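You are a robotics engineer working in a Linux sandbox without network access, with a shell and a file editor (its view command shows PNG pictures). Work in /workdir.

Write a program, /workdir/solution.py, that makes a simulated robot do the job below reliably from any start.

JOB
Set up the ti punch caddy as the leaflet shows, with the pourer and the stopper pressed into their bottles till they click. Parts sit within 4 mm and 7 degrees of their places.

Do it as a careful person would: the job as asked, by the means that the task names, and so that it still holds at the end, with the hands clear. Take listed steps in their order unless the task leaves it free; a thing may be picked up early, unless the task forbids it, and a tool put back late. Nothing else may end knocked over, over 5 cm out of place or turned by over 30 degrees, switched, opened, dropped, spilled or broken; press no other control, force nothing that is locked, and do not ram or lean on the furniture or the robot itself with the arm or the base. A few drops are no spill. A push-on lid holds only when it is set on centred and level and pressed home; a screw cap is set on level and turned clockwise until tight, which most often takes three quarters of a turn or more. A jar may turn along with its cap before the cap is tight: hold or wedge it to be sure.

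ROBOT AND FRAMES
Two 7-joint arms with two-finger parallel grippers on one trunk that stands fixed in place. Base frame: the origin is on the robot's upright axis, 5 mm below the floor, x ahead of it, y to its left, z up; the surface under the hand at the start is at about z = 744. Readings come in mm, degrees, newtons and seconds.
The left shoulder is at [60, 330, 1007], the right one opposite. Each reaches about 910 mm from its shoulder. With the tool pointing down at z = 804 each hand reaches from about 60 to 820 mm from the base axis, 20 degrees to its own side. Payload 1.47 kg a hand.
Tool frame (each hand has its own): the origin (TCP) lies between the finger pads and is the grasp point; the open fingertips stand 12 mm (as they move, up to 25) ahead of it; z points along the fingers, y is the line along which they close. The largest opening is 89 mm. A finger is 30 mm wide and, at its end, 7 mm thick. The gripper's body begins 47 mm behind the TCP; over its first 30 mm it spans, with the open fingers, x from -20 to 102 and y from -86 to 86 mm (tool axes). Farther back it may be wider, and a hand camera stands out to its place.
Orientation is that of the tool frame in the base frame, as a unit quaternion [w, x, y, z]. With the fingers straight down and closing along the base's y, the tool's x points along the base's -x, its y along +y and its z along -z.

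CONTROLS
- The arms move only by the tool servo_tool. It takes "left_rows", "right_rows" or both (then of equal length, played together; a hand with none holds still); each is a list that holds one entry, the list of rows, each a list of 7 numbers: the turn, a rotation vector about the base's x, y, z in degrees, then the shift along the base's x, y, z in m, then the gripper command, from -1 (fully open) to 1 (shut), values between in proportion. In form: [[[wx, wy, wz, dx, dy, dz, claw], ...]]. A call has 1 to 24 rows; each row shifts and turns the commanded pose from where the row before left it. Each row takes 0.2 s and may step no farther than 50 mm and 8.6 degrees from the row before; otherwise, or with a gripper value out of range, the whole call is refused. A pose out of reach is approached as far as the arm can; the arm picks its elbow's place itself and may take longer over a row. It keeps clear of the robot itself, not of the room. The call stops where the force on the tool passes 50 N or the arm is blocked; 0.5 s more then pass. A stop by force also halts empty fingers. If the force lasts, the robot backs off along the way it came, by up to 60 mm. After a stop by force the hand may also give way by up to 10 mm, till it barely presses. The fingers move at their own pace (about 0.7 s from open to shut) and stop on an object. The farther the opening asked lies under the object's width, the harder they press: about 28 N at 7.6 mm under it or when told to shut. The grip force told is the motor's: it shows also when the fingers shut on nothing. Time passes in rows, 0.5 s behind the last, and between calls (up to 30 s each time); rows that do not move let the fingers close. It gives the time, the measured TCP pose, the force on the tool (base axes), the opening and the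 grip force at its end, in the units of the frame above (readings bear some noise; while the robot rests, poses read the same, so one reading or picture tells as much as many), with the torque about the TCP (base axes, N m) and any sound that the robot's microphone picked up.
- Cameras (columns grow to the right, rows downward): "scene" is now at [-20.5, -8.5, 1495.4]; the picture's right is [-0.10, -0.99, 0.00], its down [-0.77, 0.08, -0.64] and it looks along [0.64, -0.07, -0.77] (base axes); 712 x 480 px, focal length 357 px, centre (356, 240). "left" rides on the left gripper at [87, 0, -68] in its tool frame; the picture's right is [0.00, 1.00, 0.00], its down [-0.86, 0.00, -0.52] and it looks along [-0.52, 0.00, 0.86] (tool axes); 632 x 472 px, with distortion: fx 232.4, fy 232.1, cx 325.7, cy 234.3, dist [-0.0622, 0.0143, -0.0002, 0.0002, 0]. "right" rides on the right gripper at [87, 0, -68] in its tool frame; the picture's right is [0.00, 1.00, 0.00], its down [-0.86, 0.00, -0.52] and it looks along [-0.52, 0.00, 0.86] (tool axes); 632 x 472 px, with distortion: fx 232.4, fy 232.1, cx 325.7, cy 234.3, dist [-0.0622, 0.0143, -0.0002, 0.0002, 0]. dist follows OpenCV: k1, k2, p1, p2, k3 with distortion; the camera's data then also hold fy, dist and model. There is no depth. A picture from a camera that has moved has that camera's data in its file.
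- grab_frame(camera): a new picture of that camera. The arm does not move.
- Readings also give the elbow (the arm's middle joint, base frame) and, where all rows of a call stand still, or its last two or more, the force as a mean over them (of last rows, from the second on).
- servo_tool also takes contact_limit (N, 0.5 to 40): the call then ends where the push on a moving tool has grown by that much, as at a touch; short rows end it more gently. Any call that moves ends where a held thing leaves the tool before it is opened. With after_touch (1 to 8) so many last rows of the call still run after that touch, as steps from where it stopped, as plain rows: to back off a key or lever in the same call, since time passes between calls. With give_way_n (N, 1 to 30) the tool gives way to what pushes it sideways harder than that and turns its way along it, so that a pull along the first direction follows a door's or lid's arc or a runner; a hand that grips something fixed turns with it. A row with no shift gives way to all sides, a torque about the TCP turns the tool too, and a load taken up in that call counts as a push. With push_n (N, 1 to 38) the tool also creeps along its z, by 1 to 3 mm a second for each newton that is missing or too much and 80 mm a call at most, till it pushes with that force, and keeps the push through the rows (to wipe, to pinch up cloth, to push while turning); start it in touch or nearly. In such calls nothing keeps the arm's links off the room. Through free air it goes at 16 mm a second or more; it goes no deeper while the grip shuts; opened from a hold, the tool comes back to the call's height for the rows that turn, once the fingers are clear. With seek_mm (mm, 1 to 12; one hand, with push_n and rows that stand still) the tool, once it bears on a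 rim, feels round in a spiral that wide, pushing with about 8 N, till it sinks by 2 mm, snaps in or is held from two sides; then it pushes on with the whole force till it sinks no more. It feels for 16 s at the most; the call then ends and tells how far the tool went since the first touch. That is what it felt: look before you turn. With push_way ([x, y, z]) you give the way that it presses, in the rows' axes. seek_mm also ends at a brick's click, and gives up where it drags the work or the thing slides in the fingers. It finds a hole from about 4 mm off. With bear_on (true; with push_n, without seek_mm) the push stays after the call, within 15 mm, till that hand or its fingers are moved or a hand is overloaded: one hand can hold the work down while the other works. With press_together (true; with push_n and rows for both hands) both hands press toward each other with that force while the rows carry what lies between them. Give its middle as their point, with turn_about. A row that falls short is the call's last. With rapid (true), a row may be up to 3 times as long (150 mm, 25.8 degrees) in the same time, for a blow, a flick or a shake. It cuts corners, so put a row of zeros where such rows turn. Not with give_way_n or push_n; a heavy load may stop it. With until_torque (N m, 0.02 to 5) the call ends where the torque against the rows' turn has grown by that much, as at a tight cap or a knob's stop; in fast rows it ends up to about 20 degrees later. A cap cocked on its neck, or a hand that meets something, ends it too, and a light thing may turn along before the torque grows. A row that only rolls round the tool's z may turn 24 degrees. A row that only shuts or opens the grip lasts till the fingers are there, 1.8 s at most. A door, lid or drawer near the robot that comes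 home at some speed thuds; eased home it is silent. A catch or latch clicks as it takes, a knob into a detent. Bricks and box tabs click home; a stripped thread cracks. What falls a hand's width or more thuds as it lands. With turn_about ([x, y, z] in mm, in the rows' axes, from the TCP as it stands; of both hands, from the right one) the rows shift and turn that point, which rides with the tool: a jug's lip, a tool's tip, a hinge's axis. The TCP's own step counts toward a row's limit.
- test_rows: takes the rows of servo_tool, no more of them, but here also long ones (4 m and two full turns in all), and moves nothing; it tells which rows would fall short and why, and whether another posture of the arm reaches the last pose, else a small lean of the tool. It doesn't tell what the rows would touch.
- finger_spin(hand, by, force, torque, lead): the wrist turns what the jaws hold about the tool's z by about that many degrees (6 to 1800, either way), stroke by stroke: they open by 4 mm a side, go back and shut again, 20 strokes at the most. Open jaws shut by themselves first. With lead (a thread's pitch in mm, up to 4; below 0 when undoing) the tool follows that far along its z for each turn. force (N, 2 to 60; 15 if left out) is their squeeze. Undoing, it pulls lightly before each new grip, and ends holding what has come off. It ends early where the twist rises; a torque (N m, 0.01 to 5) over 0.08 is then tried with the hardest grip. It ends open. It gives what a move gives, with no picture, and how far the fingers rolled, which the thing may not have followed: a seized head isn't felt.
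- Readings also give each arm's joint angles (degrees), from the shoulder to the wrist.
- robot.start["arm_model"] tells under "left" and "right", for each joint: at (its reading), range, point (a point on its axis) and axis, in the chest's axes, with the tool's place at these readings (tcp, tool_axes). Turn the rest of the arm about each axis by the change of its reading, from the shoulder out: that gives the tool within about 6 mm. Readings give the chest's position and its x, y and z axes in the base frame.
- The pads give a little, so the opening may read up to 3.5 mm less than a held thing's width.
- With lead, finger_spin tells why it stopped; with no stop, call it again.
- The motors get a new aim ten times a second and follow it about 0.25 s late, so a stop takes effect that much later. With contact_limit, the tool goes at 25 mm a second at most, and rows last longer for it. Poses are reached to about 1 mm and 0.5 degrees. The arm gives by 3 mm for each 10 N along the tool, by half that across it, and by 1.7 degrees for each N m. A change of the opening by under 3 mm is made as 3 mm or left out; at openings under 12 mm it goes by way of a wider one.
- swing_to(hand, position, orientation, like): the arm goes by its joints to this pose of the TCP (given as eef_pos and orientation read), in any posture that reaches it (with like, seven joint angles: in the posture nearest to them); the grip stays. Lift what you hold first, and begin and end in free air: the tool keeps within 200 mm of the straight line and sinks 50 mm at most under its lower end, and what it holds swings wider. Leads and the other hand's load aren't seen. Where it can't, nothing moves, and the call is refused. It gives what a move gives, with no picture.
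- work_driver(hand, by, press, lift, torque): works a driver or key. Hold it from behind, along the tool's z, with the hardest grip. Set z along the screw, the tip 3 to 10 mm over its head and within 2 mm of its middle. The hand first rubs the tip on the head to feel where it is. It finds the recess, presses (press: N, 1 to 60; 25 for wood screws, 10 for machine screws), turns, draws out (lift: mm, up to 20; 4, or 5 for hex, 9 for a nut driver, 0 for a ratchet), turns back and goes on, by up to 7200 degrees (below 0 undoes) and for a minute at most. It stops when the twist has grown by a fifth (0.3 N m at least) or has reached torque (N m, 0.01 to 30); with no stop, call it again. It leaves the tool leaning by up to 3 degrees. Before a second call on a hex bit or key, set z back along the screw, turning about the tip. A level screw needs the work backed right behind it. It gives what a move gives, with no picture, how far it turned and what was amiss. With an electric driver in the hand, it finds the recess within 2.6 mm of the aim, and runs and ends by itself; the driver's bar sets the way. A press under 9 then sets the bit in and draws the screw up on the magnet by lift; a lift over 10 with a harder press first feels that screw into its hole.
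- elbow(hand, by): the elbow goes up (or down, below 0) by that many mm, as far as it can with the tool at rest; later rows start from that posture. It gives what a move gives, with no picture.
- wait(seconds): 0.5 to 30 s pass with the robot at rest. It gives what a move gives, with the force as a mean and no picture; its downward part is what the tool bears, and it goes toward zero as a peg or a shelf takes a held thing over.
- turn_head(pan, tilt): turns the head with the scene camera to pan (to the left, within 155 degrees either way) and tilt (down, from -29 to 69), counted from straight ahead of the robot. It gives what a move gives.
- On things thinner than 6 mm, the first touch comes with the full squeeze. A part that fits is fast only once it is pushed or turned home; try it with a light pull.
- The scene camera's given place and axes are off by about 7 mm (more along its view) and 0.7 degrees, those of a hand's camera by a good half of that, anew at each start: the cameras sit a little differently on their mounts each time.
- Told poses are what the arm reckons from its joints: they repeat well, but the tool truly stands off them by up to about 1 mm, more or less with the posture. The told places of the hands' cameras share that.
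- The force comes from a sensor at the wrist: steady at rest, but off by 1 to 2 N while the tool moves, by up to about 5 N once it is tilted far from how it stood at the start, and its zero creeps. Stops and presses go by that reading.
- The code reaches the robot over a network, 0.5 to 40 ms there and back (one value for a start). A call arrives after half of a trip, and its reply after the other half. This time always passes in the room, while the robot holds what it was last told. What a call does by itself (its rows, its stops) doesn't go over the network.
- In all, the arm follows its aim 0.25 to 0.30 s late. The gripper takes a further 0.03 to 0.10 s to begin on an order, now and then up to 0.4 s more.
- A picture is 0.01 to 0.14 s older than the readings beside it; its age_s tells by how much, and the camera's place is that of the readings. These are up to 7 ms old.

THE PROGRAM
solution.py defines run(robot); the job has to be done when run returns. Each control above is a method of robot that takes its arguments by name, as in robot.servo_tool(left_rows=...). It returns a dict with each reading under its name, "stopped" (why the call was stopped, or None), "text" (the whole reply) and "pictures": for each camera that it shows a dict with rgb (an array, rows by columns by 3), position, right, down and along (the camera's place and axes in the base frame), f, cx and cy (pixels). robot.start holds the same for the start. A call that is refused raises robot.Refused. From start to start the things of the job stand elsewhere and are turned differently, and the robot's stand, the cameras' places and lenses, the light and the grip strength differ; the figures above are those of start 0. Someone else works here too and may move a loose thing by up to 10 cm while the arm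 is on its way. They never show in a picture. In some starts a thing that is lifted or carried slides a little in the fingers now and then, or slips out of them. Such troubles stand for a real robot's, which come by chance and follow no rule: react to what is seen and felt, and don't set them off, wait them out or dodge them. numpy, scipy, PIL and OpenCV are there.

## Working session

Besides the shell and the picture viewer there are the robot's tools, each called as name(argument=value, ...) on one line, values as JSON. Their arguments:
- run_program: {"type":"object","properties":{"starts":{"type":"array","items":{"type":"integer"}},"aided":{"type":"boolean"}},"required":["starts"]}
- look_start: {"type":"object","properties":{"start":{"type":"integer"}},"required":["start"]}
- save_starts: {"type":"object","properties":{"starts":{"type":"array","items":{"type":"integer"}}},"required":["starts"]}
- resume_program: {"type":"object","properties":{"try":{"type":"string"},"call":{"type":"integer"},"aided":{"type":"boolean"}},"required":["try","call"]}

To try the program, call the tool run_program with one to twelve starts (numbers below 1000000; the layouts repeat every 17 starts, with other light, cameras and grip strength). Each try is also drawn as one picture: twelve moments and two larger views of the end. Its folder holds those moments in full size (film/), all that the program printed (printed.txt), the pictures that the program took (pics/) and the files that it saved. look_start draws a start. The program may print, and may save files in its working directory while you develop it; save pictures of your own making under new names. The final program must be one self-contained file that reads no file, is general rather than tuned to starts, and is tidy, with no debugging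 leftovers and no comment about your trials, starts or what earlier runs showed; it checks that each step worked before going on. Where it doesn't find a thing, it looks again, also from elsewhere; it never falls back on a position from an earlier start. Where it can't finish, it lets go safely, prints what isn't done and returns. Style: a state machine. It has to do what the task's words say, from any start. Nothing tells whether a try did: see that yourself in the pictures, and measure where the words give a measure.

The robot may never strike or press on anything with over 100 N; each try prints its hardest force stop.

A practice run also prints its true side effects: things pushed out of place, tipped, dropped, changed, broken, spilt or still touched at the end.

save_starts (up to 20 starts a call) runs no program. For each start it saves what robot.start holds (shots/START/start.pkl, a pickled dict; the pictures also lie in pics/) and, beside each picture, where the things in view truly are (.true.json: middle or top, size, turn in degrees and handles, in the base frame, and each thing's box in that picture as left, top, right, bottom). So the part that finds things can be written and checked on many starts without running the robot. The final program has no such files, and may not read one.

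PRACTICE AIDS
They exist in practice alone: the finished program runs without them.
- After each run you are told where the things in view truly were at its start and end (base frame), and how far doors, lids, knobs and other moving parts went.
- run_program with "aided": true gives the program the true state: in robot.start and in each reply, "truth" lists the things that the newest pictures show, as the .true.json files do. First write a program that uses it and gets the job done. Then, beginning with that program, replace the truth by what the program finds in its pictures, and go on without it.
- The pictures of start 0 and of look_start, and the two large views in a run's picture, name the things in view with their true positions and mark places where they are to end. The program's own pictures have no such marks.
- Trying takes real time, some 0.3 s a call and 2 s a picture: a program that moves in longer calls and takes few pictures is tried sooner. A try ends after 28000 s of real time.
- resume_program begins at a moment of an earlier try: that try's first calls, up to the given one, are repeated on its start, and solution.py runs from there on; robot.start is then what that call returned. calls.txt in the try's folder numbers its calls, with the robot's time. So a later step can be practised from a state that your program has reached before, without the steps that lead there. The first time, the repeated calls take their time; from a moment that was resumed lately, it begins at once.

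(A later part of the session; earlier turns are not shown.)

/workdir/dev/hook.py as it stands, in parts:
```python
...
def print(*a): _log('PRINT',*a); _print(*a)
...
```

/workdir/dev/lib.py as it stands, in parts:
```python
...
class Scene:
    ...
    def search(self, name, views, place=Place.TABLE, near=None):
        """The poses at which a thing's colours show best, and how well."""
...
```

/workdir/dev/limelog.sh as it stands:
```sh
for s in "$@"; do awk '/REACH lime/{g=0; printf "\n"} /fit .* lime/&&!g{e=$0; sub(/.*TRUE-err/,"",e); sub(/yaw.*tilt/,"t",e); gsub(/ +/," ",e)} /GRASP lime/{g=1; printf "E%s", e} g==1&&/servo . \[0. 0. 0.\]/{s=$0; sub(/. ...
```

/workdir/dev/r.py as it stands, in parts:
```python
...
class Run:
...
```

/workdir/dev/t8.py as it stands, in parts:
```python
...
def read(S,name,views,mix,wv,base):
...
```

```bash
cd /workdir; grep -E "fit [0-9]+ caddy|PRINT|find caddy|\] (SURVEY|INSERT|LAY|REACH)" runs/043_start354/log.txt | sed -e 's/  */ /g' -e 's/TRUE-err/E/' | cut -c1-150 | head -32; cd dev; python3 -c "
from r import *
R=Run('043_start354'); last=None
for i,v in enumerate(R.V):
    c=v[4].get('punch caddy')
    if c and c['centre']!=last: last=c['centre']; print(i,v[5],last,c['yaw'])
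"
```

```text
[4 13s] SURVEY None
[34 46s] fit 0 caddy [7, 8, 9] d [ 0.1 0.1 -0. -0. 0. -0. ] met 0.99 ev 0.76 E [ 1.7 0.5 -1.5] yaw -0 tilt 0/0
[34 46s] fit 1 caddy [7, 8, 9] d [ 0.1 0.1 -0. -0. 0. -0. ] met 0.99 ev 0.76 E [ 1.7 0.5 -1.5] yaw -0 tilt 0/0
[34 46s] PRINT practice rum [420. 200. 728.5] 56/30 roll 0.0 [ 0.4 5.5 171.2]
[34 46s] REACH rum
[48 87s] LAY rum
[57 96s] PRINT practice pourer [810.4 36. 741.2] -14/30 roll 0.0 [16.9 10.5 3.7]
[57 96s] REACH pourer
[72 122s] LAY pourer
[81 133s] PRINT practice glass [822.2 -31.3 728.5] 15/30 roll -0.0 [-0.8 2.6 72.7]
[81 133s] REACH glass
[97 160s] LAY glass
[106 170s] REACH rum
[131 208s] LAY rum
[140 218s] REACH rum
[153 254s] INSERT rum
[155 255s] fit 96 caddy [28] d [-0.1 0. -0. 0. -0. 0. ] met 0.06 ev 0.28 E [33.6 44.6 -1.5] yaw -3 tilt 0/0
[319 451s] PRINT insert: the rum does not go in
[325 461s] SURVEY rum
[357 496s] fit 97 caddy [36, 37, 38] d [-2.6 -5.8 -0.1 -0. 0. -0. ] met 0.15 ev 0.27 E [31.1 38.7 -1.6] yaw -3 tilt 0/0
[357 496s] fit 98 caddy [36, 37, 38] d [-2.6 -5.9 -0.1 -0. 0. -0. ] met 0.15 ev 0.27 E [31.1 38.7 -1.6] yaw -3 tilt 0/0
[357 496s] fit 99 caddy [36, 37, 38] d [-3.2 2.5 -0. -0. 0. -0.3] met 0.98 ev 0.75 E [ 1.3 -0.3 -1.5] yaw -0 tilt 0/0
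[357 496s] find caddy True {'near': array([710.7, -39.5, 751.5]), 'rival': np.float64(0.3040650406504065)}
[357 496s] REACH rum
[369 544s] INSERT rum
[371 545s] fit 150 caddy [41] d [-2.2 -0.4 0.1 -0. -0. 0. ] met 0.95 ev 0.78 E [-0.9 -0.7 -1.3] yaw -0 tilt 0/0
[391 568s] REACH rum
[411 595s] REACH pourer
[427 622s] INSERT pourer
[454 658s] REACH pourer
[508 731s] REACH syrup
[522 752s] INSERT syrup
0 7 [709.0, -40.0, 749.0] -96.0
22 117 [677.0, -84.0, 749.0] -93.0
```

```bash
cd /workdir; ./N 354 "LAY glass" 0 34 1 | cut -c1-130; ./N 354 "INSERT rum" 0 12 1 | cut -c1-130; cd dev; python3 -c "
from r import *
R=Run('043_start354')
for i in range(18,30):
    v=R.V[i]; c=v[4].get('punch caddy'); print(i,v[5],c and c['centre'],[(n[:9],t['centre']) for n,t in v[4].items() if n in('small punch glass','rum pourer')])
"; python3 r.py 043_start354:v21,v22,v25,v28
```

```text
[97 160s] LAY glass
[100 164s] servo r [ -1. 0.5 -25.2] p [820.1 -31.4 803.9] f [0.5 -0.4 -1.5] w 54.8 g 28 
[101 165s] servo r [ 0. 0. -8.] c3 p [820.5 -31.4 800.5] f [1.0 -0.1 -0.1] w 54.8 g 28 TOUCH
[101 165s] RELEASE glass
[102 167s] servo r [0. 0. 0.] p [820.5 -31.4 800.5] f [0.8 -0.2 -0.1] w 71.6 g 0 
[103 168s] servo r [-7.3 -2. 13. ] p [812.8 -32.9 813.2] f [0.6 -0.2 -0.6] w 71.6 g 0 
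[104 169s] servo r [-19.9 -4.8 34.3] p [792.8 -38.0 847.6] f [0.7 -0.2 -0.6] w 71.6 g 0 
[106 170s] CHOOSE glass
[106 170s] PLAN rum
[106 170s] plan pourer left cost 3.9 w 25.6 -14/45 > -60/45 [811.3 33.3 741.2] [ 437.5 -335.7 741.2]
[106 170s] REACH rum
[107 174s] swing r 0.0 p [569.1 -243.2 1005.3] f [0.6 -0.2 -1.0] w 71.6 g 0 
[108 176s] swing r 1.0 p [420.4 -380.4 1110.6] f [0.5 -0.2 -0.5] w 71.6 g 0 
[109 178s] servo l [0. 0. 0.] p [420.3 380.7 1109.9] f [-0.2 0.4 0.2] w 41.6 g 0 
[110 178s] test every row is in reach
[111 184s] servo l [ 279.6 -253.1 -235.2] p [700.0 127.6 874.8] f [0.0 0.7 -0.1] w 41.6 g 0 
[112 185s] servo l [ 2.1 -15.4 -14.5] p [702.1 113.4 861.4] f [0.3 1.1 0.2] w 41.6 g 0 
[113 186s] swing l 0.0 p [701.7 111.3 861.1] f [0.1 0.4 0.0] w 41.6 g 0 
[114 186s] test every row is in reach
[115 189s] servo l [ 70.6 -68.2 -62.4] p [772.3 42.8 799.3] f [0.1 0.5 0.0] w 41.6 g 0 
[117 190s] GRASP rum
[118 191s] servo l [ 13.9 -3.3 -14.2] p [787.0 38.7 784.8] f [-0.3 0.6 0.3] w 41.6 g 0 
[119 194s] servo l [ 24. -6.2 -24.7] c4 p [811.2 32.9 760.5] f [-0.1 0.3 0.7] w 41.6 g 0 
[120 195s] servo l [0. 0. 0.] p [811.2 32.8 760.5] f [-0.1 0.3 0.3] w 25.7 g 28 
[120 195s] LIFT rum
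[121 197s] servo l [ 1. -0.8 62.7] p [811.1 31.7 822.1] f [-0.3 0.6 -0.3] w 25.7 g 28 
[123 198s] CARRY rum
[124 198s] test every row is in reach
[125 201s] servo l [-49.7 19.7 90.6] p [760.5 51.3 912.9] f [0.0 0.4 -0.3] w 25.7 g 28 
[126 201s] test every row is in reach
[127 203s] servo l [-175.2 -170.9 0. ] p [586.5 -119.6 913.6] f [-0.3 0.4 0.0] w 25.7 g 28 
[128 203s] test every row is in reach
[129 206s] servo l [-175.2 -170.9 -0. ] p [411.7 -289.7 912.9] f [-0.2 0.5 -0.1] w 25.7 g 27 
[130 206s] test every row is in reach
[131 208s] servo l [ 26.6 -47. -90. ] p [438.9 -336.9 824.7] f [-0.2 0.5 0.3] w 25.7 g 28 
[153 254s] INSERT rum
[156 256s] servo l [ 0.5 0.2 -20.4] p [721.1 79.7 944.6] f [-0.3 0.4 -3.6] w 24.4 g 28 
[157 258s] servo l [ -0. -0. -32.5] c3 p [722.0 80.2 937.9] f [0.5 0.7 -1.9] w 24.4 g 28 TOUCH
[158 259s] servo l [ -0.5 -0.3 -26.7] c4 p [722.3 80.2 937.9] f [0.1 0.4 -1.4] w 24.4 g 28 TOUCH
[159 260s] servo l [-0.8 -0.3 5.8] p [720.8 80.3 942.7] f [0.4 0.4 -4.1] w 24.4 g 28 
[160 261s] servo l [-1.6 -1.3 0. ] p [719.4 79.1 943.4] f [-0.2 0.8 -3.6] w 24.4 g 28 
[161 262s] servo l [ 0. -0. -32.5] c3 p [719.3 78.4 937.7] f [-0.2 0.4 -1.7] w 24.4 g 28 TOUCH
[162 264s] servo l [ 0.6 0.2 -26.5] c4 p [719.3 78.4 937.7] f [-0.4 0.6 -1.6] w 24.4 g 28 TOUCH
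[163 264s] servo l [0.6 0.2 6. ] p [720.1 79.2 943.0] f [-0.3 0.5 -3.3] w 24.4 g 28 
[164 265s] servo l [3.3 2.7 0. ] p [723.0 81.4 943.5] f [-0.3 0.6 -3.6] w 24.4 g 28 
[165 267s] servo l [ -0. -0. -32.5] c3 p [723.3 81.7 937.8] f [-0.3 0.6 -1.9] w 24.4 g 28 TOUCH
[166 268s] servo l [ -0.2 -0.5 -26.6] c4 p [723.3 81.7 937.8] f [-0.2 0.5 -1.5] w 24.4 g 28 TOUCH
[167 269s] servo l [-0.2 -0.5 5.9] p [722.6 81.1 943.5] f [-0.2 0.7 -3.4] w 24.4 g 28 
18 88 [709.0, -40.0, 749.0] [('small pun', [555.0, 170.0, 765.0]), ('rum poure', [832.0, 27.0, 742.0])]
19 94 [709.0, -40.0, 749.0] [('small pun', [555.0, 172.0, 792.0]), ('rum poure', [832.0, 27.0, 742.0])]
20 99 [709.0, -40.0, 749.0] [('small pun', [823.0, -31.0, 796.0]), ('rum poure', [832.0, 27.0, 742.0])]
21 106 [709.0, -40.0, 749.0] [('small pun', [821.0, -31.0, 765.0]), ('rum poure', [832.0, 27.0, 742.0])]
22 117 [677.0, -84.0, 749.0] [('small pun', [821.0, -31.0, 765.0]), ('rum poure', [832.0, 27.0, 742.0])]
23 123 [677.0, -84.0, 749.0] [('small pun', [821.0, -31.0, 765.0]), ('rum poure', [832.0, 26.0, 804.0])]
24 133 [677.0, -84.0, 749.0] [('small pun', [821.0, -31.0, 765.0]), ('rum poure', [449.0, -355.0, 805.0])]
25 140 [677.0, -84.0, 749.0] [('small pun', [821.0, -31.0, 765.0]), ('rum poure', [450.0, -355.0, 742.0])]
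26 145 [677.0, -84.0, 749.0] [('small pun', [821.0, -31.0, 765.0]), ('rum poure', [450.0, -355.0, 742.0])]
27 151 [677.0, -84.0, 749.0] [('small pun', [821.0, -31.0, 765.0]), ('rum poure', [450.0, -355.0, 742.0])]
28 155 [677.0, -84.0, 749.0] [('small pun', [821.0, -31.0, 765.0]), ('rum poure', [450.0, -355.0, 742.0])]
29 329 [677.0, -84.0, 749.0] [('small pun', [821.0, -31.0, 765.0]), ('rum poure', [450.0, -355.0, 742.0])]
```

View /tmp/a.png

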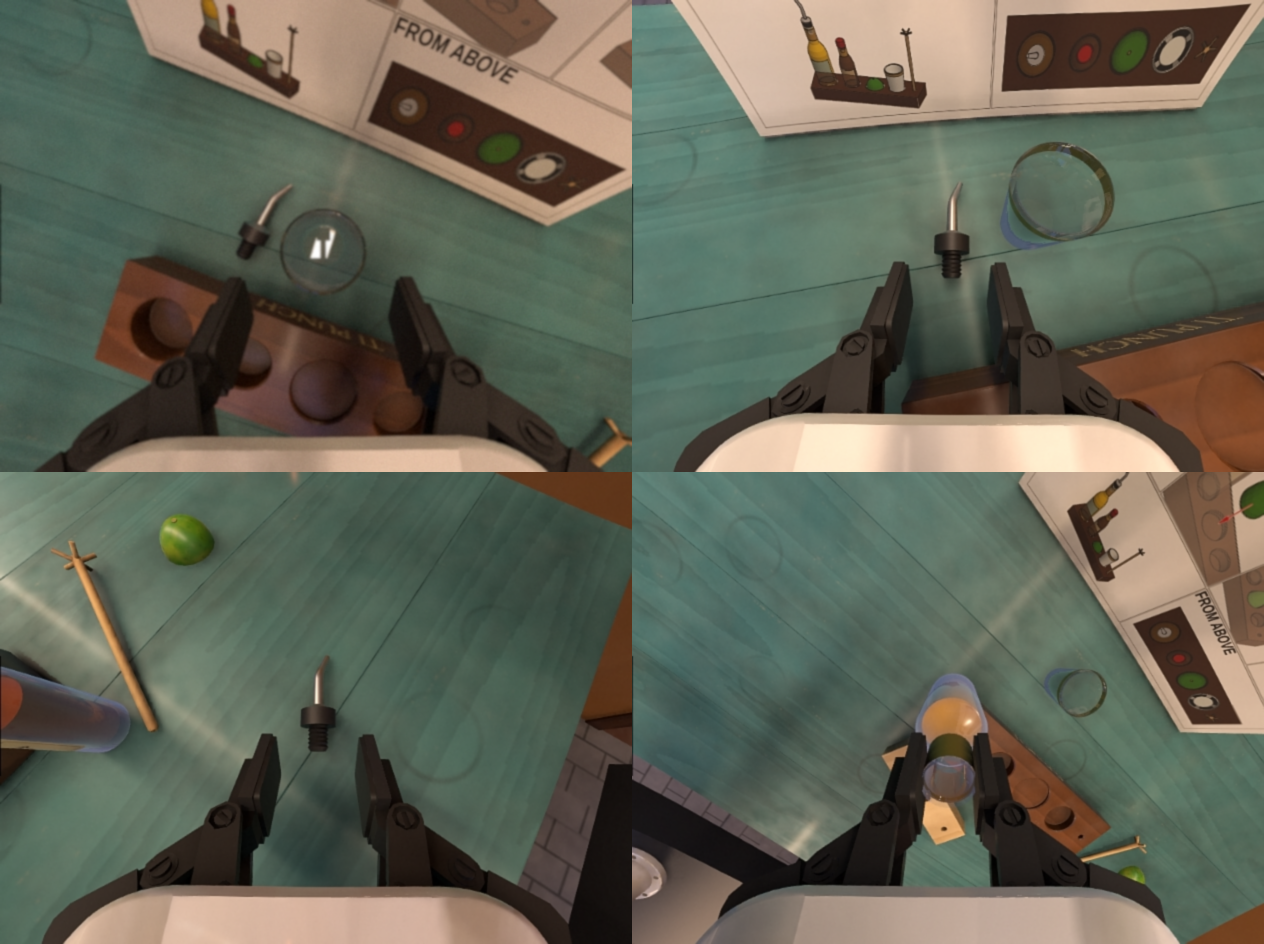

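```bash
cd /workdir; cat > dev/i1.py <<'EOF'
import re,glob,collections
D=collections.defaultdict(list)
for f in sorted(glob.glob('/workdir/runs/0[234]*/log.txt')):
    if int(f.split('/')[-2][:3])<27 or '042_' in f: continue
    L=open(f).read().split('\n')
    for i,l in enumerate(L):
        m=re.search(r'\] INSERT (\w+)',l)
        if not m: continue
        seg=[]
        for k in L[i+1:]:
            if re.search(r'\] [A-Z]+ ',k): end=k; break
            seg.append(k)
        if 'RELEASE' not in end: continue
        fits=[k for k in seg if re.search(r'fit \d+ ',k)]
        met=float(re.search(r'met ([\d.]+)',fits[-1])[1])
        sv=[k for k in seg if 'servo' in k]; z=lambda k:float(re.search(r'p \[[^]]*, ([\d.]+)\]',k)[1])
        D[m[1]].append((met,'stopped' in sv[-1],len(sv),round(z(sv[0])-z(sv[-1]),1)))
for n,d in D.items():
    print(n,len(d),'met',sorted(x[0] for x in d)[:12],'no touch',sum(not x[1] for x in d),'probes',sorted(x[2] for x in d)[-6:],'drop',sorted(x[3] for x in d)[::len(d)//6],max(x[3] for x in d))
EOF
python3 dev/i1.py; ./T 343 "PRINT grasp" 7 1 1 | cut -c1-160; ./L 343 "plan stick" 1 | cut -c1-150;  grep "  plan " runs/043_start343/log.txt runs/043_start384/log.txt | grep stick | cut -c1-170; ./T 351 "PRINT lift" 8 1 1 | cut -c1-160
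```

```text
rum 35 met [0.79, 0.8, 0.82, 0.83, 0.85, 0.85, 0.86, 0.86, 0.86, 0.87, 0.87, 0.87] no touch 5 probes [2, 2, 2, 2, 3, 3] drop [28.4, 29.2, 29.4, 29.7, 30.0, 30.3, 30.7] 31.6
pourer 35 met [0.69, 0.72, 0.72, 0.73, 0.74, 0.74, 0.77, 0.8, 0.81, 0.81, 0.82, 0.82] no touch 26 probes [2, 2, 2, 2, 2, 2] drop [12.5, 17.8, 20.1, 20.9, 21.2, 21.6, 22.0] 22.8
syrup 35 met [0.77, 0.78, 0.79, 0.81, 0.81, 0.82, 0.83, 0.83, 0.83, 0.84, 0.85, 0.86] no touch 5 probes [2, 2, 2, 2, 3, 3] drop [23.5, 24.6, 25.4, 26.0, 26.2, 26.3, 27.1] 29.4
stopper 33 met [0.68, 0.69, 0.7, 0.71, 0.71, 0.73, 0.74, 0.75, 0.77, 0.78, 0.78, 0.78] no touch 30 probes [2, 2, 2, 2, 2, 2] drop [13.6, 17.7, 18.0, 18.2, 18.3, 18.5, 19.0] 19.1
lime 44 met [0.55, 0.59, 0.64, 0.64, 0.64, 0.65, 0.69, 0.69, 0.7, 0.7, 0.72, 0.72] no touch 40 probes [4, 4, 4, 4, 4, 4] drop [5.0, 6.5, 6.8, 7.3, 7.7, 8.2, 8.7] 9.3
glass 31 met [0.79, 0.8, 0.8, 0.81, 0.84, 0.84, 0.85, 0.85, 0.86, 0.86, 0.86, 0.87] no touch 8 probes [2, 2, 2, 2, 2, 2] drop [16.0, 19.0, 19.5, 20.0, 20.4, 21.0, 21.6] 21.6
stick 31 met [0.0, 0.0, 0.17, 0.25, 0.33, 0.58, 0.67, 0.8, 0.84, 0.86, 0.86, 0.89] no touch 2 probes [14, 15, 38, 78, 79, 94] drop [28.3, 34.0, 34.7, 35.3, 35.8, 36.7, 38.5] 38.5
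[41 82s] fit 39 stick [10] d [ 0.8 0.2 -0. 0. 0. -0.2] met 0.31 ev 0.32 E [ 1.7 0.6 -0.2] yaw -175 tilt 87/87
[41 82s] fit 40 stick [10] d [-1.1 0.4 0. -0. 0. 0.9] met 0.53 ev 0.79 E [-0.1 -0.4 -0.1] yaw 180 tilt 87/87
[41 82s] fit 41 stick [10] d [-1. -1.2 -0. -0. -0. -0.1] met 0.84 ev 0.85 E [-0.2 -0.5 -1.3] yaw -94 tilt 87/87
[41 82s] GRASP stick
[42 83s] servo l [ 3.7 0.1 -19.1] p [379.9 145.4 792.4] f [-0.5 0.5 0.2] w 22.9 g 0 
[43 86s] servo l [ 8.9 1.7 -33.8] c4 p [388.6 147.3 758.2] f [0.1 -0.1 0.2] w 22.9 g 0 TOUCH
[44 87s] servo l [-13.9 -2.8 53.5] p [374.2 145.0 812.0] f [0.2 0.3 0.2] w 22.9 g 0 
[44 87s] PRINT grasp: the fingers met something on the way to the stick
[44 87s] RECOVER stick
[102 187s] plan stick left cost 0.3 w 7 -75/12 > -60/12 [808.8 33.6 733.3] [ 486. -399.6 733.3]
runs/043_start343/log.txt:[102 187s]   plan stick left cost 0.3 w 7 -75/12 > -60/12 [808.8  33.6 733.3] [ 486.  -399.6  733.3]
runs/043_start343/log.txt:[404 622s]   plan stick right cost 0.4 w 7 -60/-12 > 14/75 [ 484.8 -400.9  733.3] [663.3 -86.9 736.3]
runs/043_start384/log.txt:[82 134s]   plan stick left cost 3.2 w 7 -63/30 > 0/30 [772.5 136.7 749.3] [668.1 320.  749.3]
runs/043_start384/log.txt:[446 615s]   plan stick left cost 3.1 w 7 1/3 > -45/3 [671.1 319.  749.3] [395.   25.  749.3]
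runs/043_start384/log.txt:[471 654s]   plan stick left cost 0.1 w 7 135/-12 > -47/75 [394.1  26.3 749.3] [ 741.1 -194.6  752. ]
runs/043_start384/log.txt:[504 693s]   plan stick right cost 1.0 w 7 16/62 > 16/60 [ 740.9 -192.8  753. ] [ 741.1 -194.6  752. ]
runs/043_start384/log.txt:[648 906s]   plan stick right cost 1.0 w 7 13/62 > 16/60 [ 744.4 -191.4  752.7] [ 741.1 -194.6  752. ]
[376 517s] fit 210 stick [58] d [ 3. -1.1 -0. 0. 0. 1.3] met 0.27 ev 0.68 E [ 3.1 0.6 -1.6] yaw 83 tilt 87/87
[376 517s] fit 211 stick [58] d [-1.9 -1. -0. 0. 0. 0. ] met 0.83 ev 0.91 E [-0.1 0.7 -0.5] yaw -0 tilt 87/87
[376 517s] GRASP stick
[377 519s] servo r [ -1. -9.6 -17.9] p [622.0 -143.9 792.9] f [-0.6 -0.3 0.3] w 22.3 g 0 
[378 521s] servo r [ 0.8 -15.7 -31.3] c4 p [622.6 -159.6 761.0] f [-0.8 -0.4 0.5] w 22.3 g 0 
[379 522s] servo r [0. 0. 0.] p [622.7 -159.6 761.0] f [-0.5 -0.5 0.4] w 7.6 g 28 
[379 522s] LIFT stick
[380 524s] servo r [ 0.6 0.5 61.8] p [623.5 -158.8 805.5] f [-0.8 -0.4 0.3] w 0.0 g 23 the held thing left the tool
[380 524s] PRINT lift: the stick has left the grip
[380 524s] RECOVER stick
```

```bash
cd /workdir && ls && wc -l src/*.py && cat build.sh && cat src/80_job.py
```

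```text
L
N
T
build.sh
dev
pics
runs
shots
solution.py
src
start0
   94 src/10_base.py
   81 src/20_kin.py
  188 src/30_shapes.py
  210 src/35_things.py
  175 src/40_view.py
  386 src/50_scene.py
  403 src/60_plan.py
  170 src/70_arm.py
  330 src/80_job.py
 2037 total
#!/bin/bash
cd /workdir
cat src/*.py | python3 -c "import sys; print(sys.stdin.read().rstrip())" > dev/lib.py
if [ -n "$1" ]; then (cat dev/lib.py; echo; echo; cat "$@") > solution.py; fi
# ----------------------------------------------------------------- the job

LOOKOUTS = ([(660, 430, 10, 40), (730, 130, -17, 45), (470, 120, -28, 35), (430, 330, 50, 35)],
            [(560, 520, 20, 30), (760, 280, 0, 50), (620, 40, -25, 35), (380, 200, -15, 15)],
            [(640, 330, 60, 40), (560, 200, -55, 30), (340, 450, 35, 25)])
MOST_TROUBLES = 16
MOST_PUSH = 44      # N
MOST_LAG = 27       # mm by which a pressing tool may stay behind its aim and not count as blocked


def probing_pattern():
    """Offsets at which to feel for a seat: a little across the pads (x), and farther along them (y)."""
    spots = [(1.8 * i, 2.1 * (j + i % 2 / 2), 0) for i in range(-2, 3) for j in range(-5, 6)]
    return sorted((s for s in spots if np.hypot(2.6 * s[0], s[1]) < 11), key=lambda s: np.hypot(1.5 * s[0], s[1]))


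class State(Enum):
    RISE = auto()
    SURVEY = auto()
    CHOOSE = auto()
    PLAN = auto()
    REACH = auto()
    GRASP = auto()
    ADJUST = auto()
    LIFT = auto()
    CARRY = auto()
    LAY = auto()
    INSERT = auto()
    RELEASE = auto()
    INSPECT = auto()
    PRESS = auto()
    RECOVER = auto()
    FINISH = auto()
    DONE = auto()


class Job:
    """The state machine. Each state is the method of its name, and returns the next state."""

    def __init__(self, robot):
        self.robot, self.scene, self.state = robot, Scene(), State.RISE
        self.arms = [Arm(robot, hand, self.scene) for hand in HANDS]
        self.arms[0].other, self.arms[1].other = self.arms[::-1]
        self.arm, self.name, self.transfer = self.arms[0], None, None
        self.way_back = None            # the posture over the spot from which the held part came
        self.calibrated = False
        self.placed, self.pressed = {}, {}      # by part, any doubt that is left about that step
        self.spurned = []               # tool poses at which a grasp has failed
        self.visits, self.failures = Counter(), Counter()

    def run(self):
        while self.state is not State.DONE and self.failures.total() < MOST_TROUBLES + 4:
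            self.visits[self.state, self.name] += 1
            try:
                self.state = getattr(self, self.state.name.lower())()
            except (Trouble, self.robot.Refused) as trouble:
                print(f"{self.state.name.lower()}: {trouble}")
                self.failures[self.state, self.name] += 1
                self.state = State.RECOVER
        lacking = [doubt for done in (self.placed, self.pressed) for doubt in done.values() if doubt]
        lacking += [f"the {name} is not set" for name in self.undone]
        print(f"Not done: {'; '.join(lacking)}." if lacking else "The caddy is set up.")

    @property
    def undone(self):
        return [name for name, part in PARTS.items()
                if name not in self.placed or (part.cap and name not in self.pressed)]

    @property
    def failed(self):
        """How often the present state has gone wrong for the present part."""
        return self.failures[self.state, self.name]

    @property
    def thing(self):
        return self.scene.things[self.transfer.name]

    def use(self, arm):
        arm.other.park()
        self.arm = arm

    def accept(self, done, doubt=None):
        """Ticks off the present part among those placed or those pressed."""
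        done[self.name] = doubt
        return State.CHOOSE

    def rise(self):
        """Takes both hands up and out to the sides, the outer one first."""
        for arm in sorted(self.arms, key=lambda arm: -arm.side * arm.pose[1, 3]):
            high = shift(z=HIGH - arm.pose[2, 3]) @ arm.pose
            arm.move(high, shift(y=arm.side * PARK[1] - high[1, 3]) @ high, pace=35)
        for arm in self.arms:
            arm.assume(arm.parked)
        return State.SURVEY

    def survey(self):
        """Looks over the table, from more places if something is missing."""
        scene, views = self.scene, []
        for lookouts, merit in zip(LOOKOUTS, MERITS):
            for arm in (self.arm, self.arm.other):
                self.use(arm)
                for lookout in (*lookouts, PARK):
                    arm.travel(arm.lookout(*lookout))
                    arm.jaws(OPEN)
                    views.append(arm.look())
            self.calibrated = self.calibrated or scene.orient(views)
            missing = [name for name in KINDS if not (self.calibrated and scene.account_for(name, views, merit))]
            for name in PARTS:
                if name in missing or not scene.seated(name):
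                    self.placed.pop(name, None)
                if not scene.seated(name):
                    self.pressed.pop(name, None)
            lost = [name for name in missing if not scene.seated(name)]
            if not lost:
                return State.CHOOSE
        print(f"Not found: {', '.join(lost)}.")
        return State.FINISH

    def choose(self):
        """Turns to the leaflet's next step; after the last, has everything looked over once more."""
        if not self.undone:
            reviewed, self.name = self.name is None or self.visits[State.SURVEY, None] > 1, None
            return State.FINISH if reviewed else State.SURVEY
        self.name = self.undone[0]
        if self.name in self.placed:
            return State.PRESS
        return State.INSPECT if self.scene.seated(self.name) else State.PLAN

    def plan(self):
        name, seated = self.name, self.scene.seated(self.name)
        spent = self.visits[State.PLAN, name] > (40 if seated else 25) or self.visits[State.ADJUST, name] > 6
        early = not (self.placed or seated) and self.visits[State.LAY, name] < 4
        transfer = not spent and ((early and fetching(self.scene, self.arms, self.spurned))
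                                  or plan(self.scene, self.arms, name, self.spurned))
        if transfer:
            self.transfer = transfer
            return State.REACH
        if seated:
            return self.accept(self.placed, f"the {name} may be turned or lean in its seat")
        if self.failed < 2:
            raise Trouble(f"no way found to set the {name}")
        return State.FINISH

    def reach(self):
        """Brings the hand before the part and sees whether that is still as planned."""
        transfer, planned = self.transfer, self.thing.pose
        self.use(transfer.arm)
        self.arm.travel(transfer.posture, transfer.width + 2 * PLAY)
        view = self.arm.look()
        self.scene.watch(view, transfer.name)
        if not (self.scene.evidence(transfer.name, planned, [view]) > 0.45 if transfer.blind
                else self.scene.locate(transfer.name, [view])):
            raise Trouble(f"the {transfer.name} is no longer there")
        change = difference(planned @ transfer.grasp, self.thing.pose @ transfer.grasp)
        return State.GRASP if np.abs(change).max() < 8 else State.PLAN

    def grasp(self):
        arm, transfer = self.arm, self.transfer
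        take, space = self.thing.pose @ transfer.grasp, Space(self.scene, arm, [transfer.name])
        arm.jaws(space.opening(take, transfer.width))
        self.spurned.append(take)
        if not (arm.move(backed(take, 35)) and arm.move(take, pace=4, contact_limit=4)):
            arm.move(backed(take))
            raise Trouble(f"the fingers met something on the way to the {transfer.name}")
        arm.grip(transfer.width, PARTS[transfer.name].soft)
        if not arm.gripping or abs(arm.width - transfer.width) > min(3 + transfer.width / 6, 9):
            self.let_go()
            raise Trouble(f"the fingers missed the {transfer.name}")
        self.spurned.pop()
        if self.scene.seated(transfer.name):
            return State.ADJUST
        along_pads = difference(np.eye(4), inv(arm.pose) @ take) * (1, 0, 1, 0, 1, 0)
        self.thing.pose = arm.pose @ nudged(np.eye(4), along_pads) @ inv(transfer.grasp)
        return State.LIFT

    def check_grip(self):
        if not self.arm.gripping:
            raise Trouble(f"the {self.transfer.name} has left the grip")

    def bring(self, *poses, **options):
        """Moves the held part straight through the poses; false if something stopped it."""
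        grasp = inv(self.thing.pose) @ self.arm.pose
        arrived = self.arm.move(*(pose @ grasp for pose in poses), **options)
        self.thing.pose = self.arm.pose @ inv(grasp)
        self.check_grip()
        return arrived

    def look_in_hand(self):
        """Measures how the part lies in the fingers."""
        name, view = self.transfer.name, self.arm.look()
        self.check_grip()
        if not (self.transfer.blind or self.scene.track_held(name, view)):
            raise Trouble(f"the {name} has shifted in the grip")
        self.scene.watch(view, name)
        return view

    def let_go(self):
        arm = self.arm
        space = Space(self.scene, arm, [self.transfer.name])
        arm.jaws(space.opening(arm.pose, max(self.transfer.width, arm.width)))
        arm.move(backed(arm.pose, 15), pace=8)
        arm.move(backed(arm.pose, STANDOFF - 15))
        self.way_back = None

    def adjust(self):
        """Turns and straightens a seated part where it stands."""
        poses = righting(PARTS[self.name], self.thing.pose, self.transfer.target)
        self.bring(*(shift(z=1.5) @ pose for pose in poses), poses[-1])
        return State.RELEASE

    def lift(self):
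        if not self.bring(self.scene.hover(self.transfer.name, self.thing.pose), pace=8):
            raise Trouble(f"the {self.transfer.name} does not come free")
        self.way_back = self.arm.joints
        self.look_in_hand()
        return State.CARRY

    def carry(self):
        """Takes the part over its target; turned from it, if it has rolled too far in the fingers."""
        arm, name, transfer = self.arm, self.transfer.name, self.transfer
        grasp, space = inv(self.thing.pose) @ arm.pose, Space(self.scene, arm, [name])
        if not self.scene.seated(name, transfer.target):
            transfer.target = transfer.target @ turn("z", heading((transfer.grasp @ inv(grasp))[:, 0]))
        for angle in sorted(range(-45, 46, 5), key=abs):
            target = spun(transfer.target, angle)
            way = [self.scene.hover(name, target) @ grasp, target @ grasp, backed(target @ grasp)]
            posture = space.posture(way, arm.joints)
            if (posture is not None and space.hand_room(way[0], transfer.width) > 0
                    and all(space.hand_room(T, transfer.width + PLAY) > -3 for T in way)):
                transfer.target = target
                arm.travel(posture, held=name)
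                return State.INSERT if self.scene.seated(name, target) else State.LAY
        raise Trouble(f"the {name} cannot be set down with this grip")

    def lay(self):
        self.look_in_hand()
        self.bring(shift(z=6) @ self.transfer.target, pace=6)
        self.bring(shift(z=-2) @ self.transfer.target, pace=2.5, contact_limit=3)
        return State.RELEASE

    def insert(self):
        """Lines the part up over its seat and lowers it, feeling around till it goes in."""
        scene, name = self.scene, self.transfer.name
        part = PARTS[name]
        scene.track(part.base, [self.look_in_hand()], UNMOVED)
        moved = (scene.seat(name) - self.transfer.target)[:3, 3]
        target = self.transfer.target = shift(*moved) @ self.transfer.target
        if np.linalg.norm(moved) > 8:
            return State.CARRY
        for x, y, _ in apply(turn("z", heading(self.arm.pose[:, 1])), probing_pattern()):
            above, home = (shift(x, y, z) @ target for z in (part.depth + 6, 2.5 if part.cap else -2.5))
            self.bring(above, pace=6)
            for limit in (3, 4):
                self.bring(home, pace=2.5, contact_limit=limit)
                if self.thing.pose[2, 3] - target[2, 3] < part.entered:
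                    return State.RELEASE
            self.bring(above, pace=6)
        raise Trouble(f"the {name} does not go in")

    def release(self):
        name = self.transfer.name
        self.let_go()
        self.scene.settle(name, self.scene.seated(name, self.transfer.target))
        if self.scene.seated(name):
            return State.INSPECT
        if not self.scene.locate(name, [self.arm.look()]):
            raise Trouble(f"the {name} did not stay where it was laid")
        return State.PLAN

    def inspect(self):
        """Measures a seated part from several sides."""
        name, scene = self.name, self.scene
        if self.failed > 1:
            return self.accept(self.placed, f"the {name} could not be measured in its seat")
        views = [self.arm.look()]
        while len(views) <= SIGHTS[name][-1] or not scene.measure(name, views):
            if len(views) > 4:
                raise Trouble(f"the {name} does not show in its seat")
            arm, posture = viewpoint(scene, self.arms, self.arm, name, views)
            self.use(arm)
            arm.travel(posture)
            views.append(arm.look())
        if not scene.seated(name) or abs(scene.misturn(name)) > GOOD_TURN or scene.leans(name):
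            return State.PLAN
        return self.accept(self.placed)

    def press(self):
        """Presses a plug down with the fingertips till it clicks."""
        name, scene = self.name, self.scene
        if self.failed > 2:
            return self.accept(self.pressed, f"the {name} was not heard to click")
        arm, posture, touch, opening = pressing(scene, self.arms, name)
        self.use(arm)
        arm.travel(posture, opening)
        before = scene.things[name].pose
        scene.track(name, [arm.look()], UNMOVED)
        touch = shift(*(scene.things[name].pose - before)[:3, 3]) @ touch
        arm.move(backed(touch, 50), shift(z=4) @ touch, pace=5, contact_limit=6)
        if arm.push_till_click():
            self.accept(self.pressed)
        arm.move(shift(z=6) @ touch, pace=8)
        arm.move(backed(touch, 60))
        if name not in self.pressed:
            raise Trouble(f"the {name} did not click")
        if not scene.track(name, [arm.look()], UNMOVED, least=0.3):
            raise Trouble(f"the {name} has given way to the side")
        return State.CHOOSE

    def recover(self):
        """After a step that went wrong, sets down what the hand holds, if possible where it was."""
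        arm, way_back, self.way_back = self.arm, self.way_back, None
        for name in (self.name, "pourer"):      # a survey would not show that these have turned
            self.placed.pop(name, None)
        if arm.gripping:
            if way_back is not None:
                arm.travel(way_back, held=self.transfer.name)
            arm.move(shift(z=self.scene.table - arm.pose[2, 3]) @ arm.pose, pace=3, contact_limit=3)
            self.let_go()
        elif self.transfer and arm.opening < self.transfer.width:
            clear = shift(z=50) @ arm.pose
            arm.move(clear) or arm.move(clear)      # a slip may still be reported during the first
        return State.SURVEY if self.failures.total() < MOST_TROUBLES else State.FINISH

    def finish(self):
        self.arm.park()
        return State.DONE


def run(robot):
    Job(robot).run()
```

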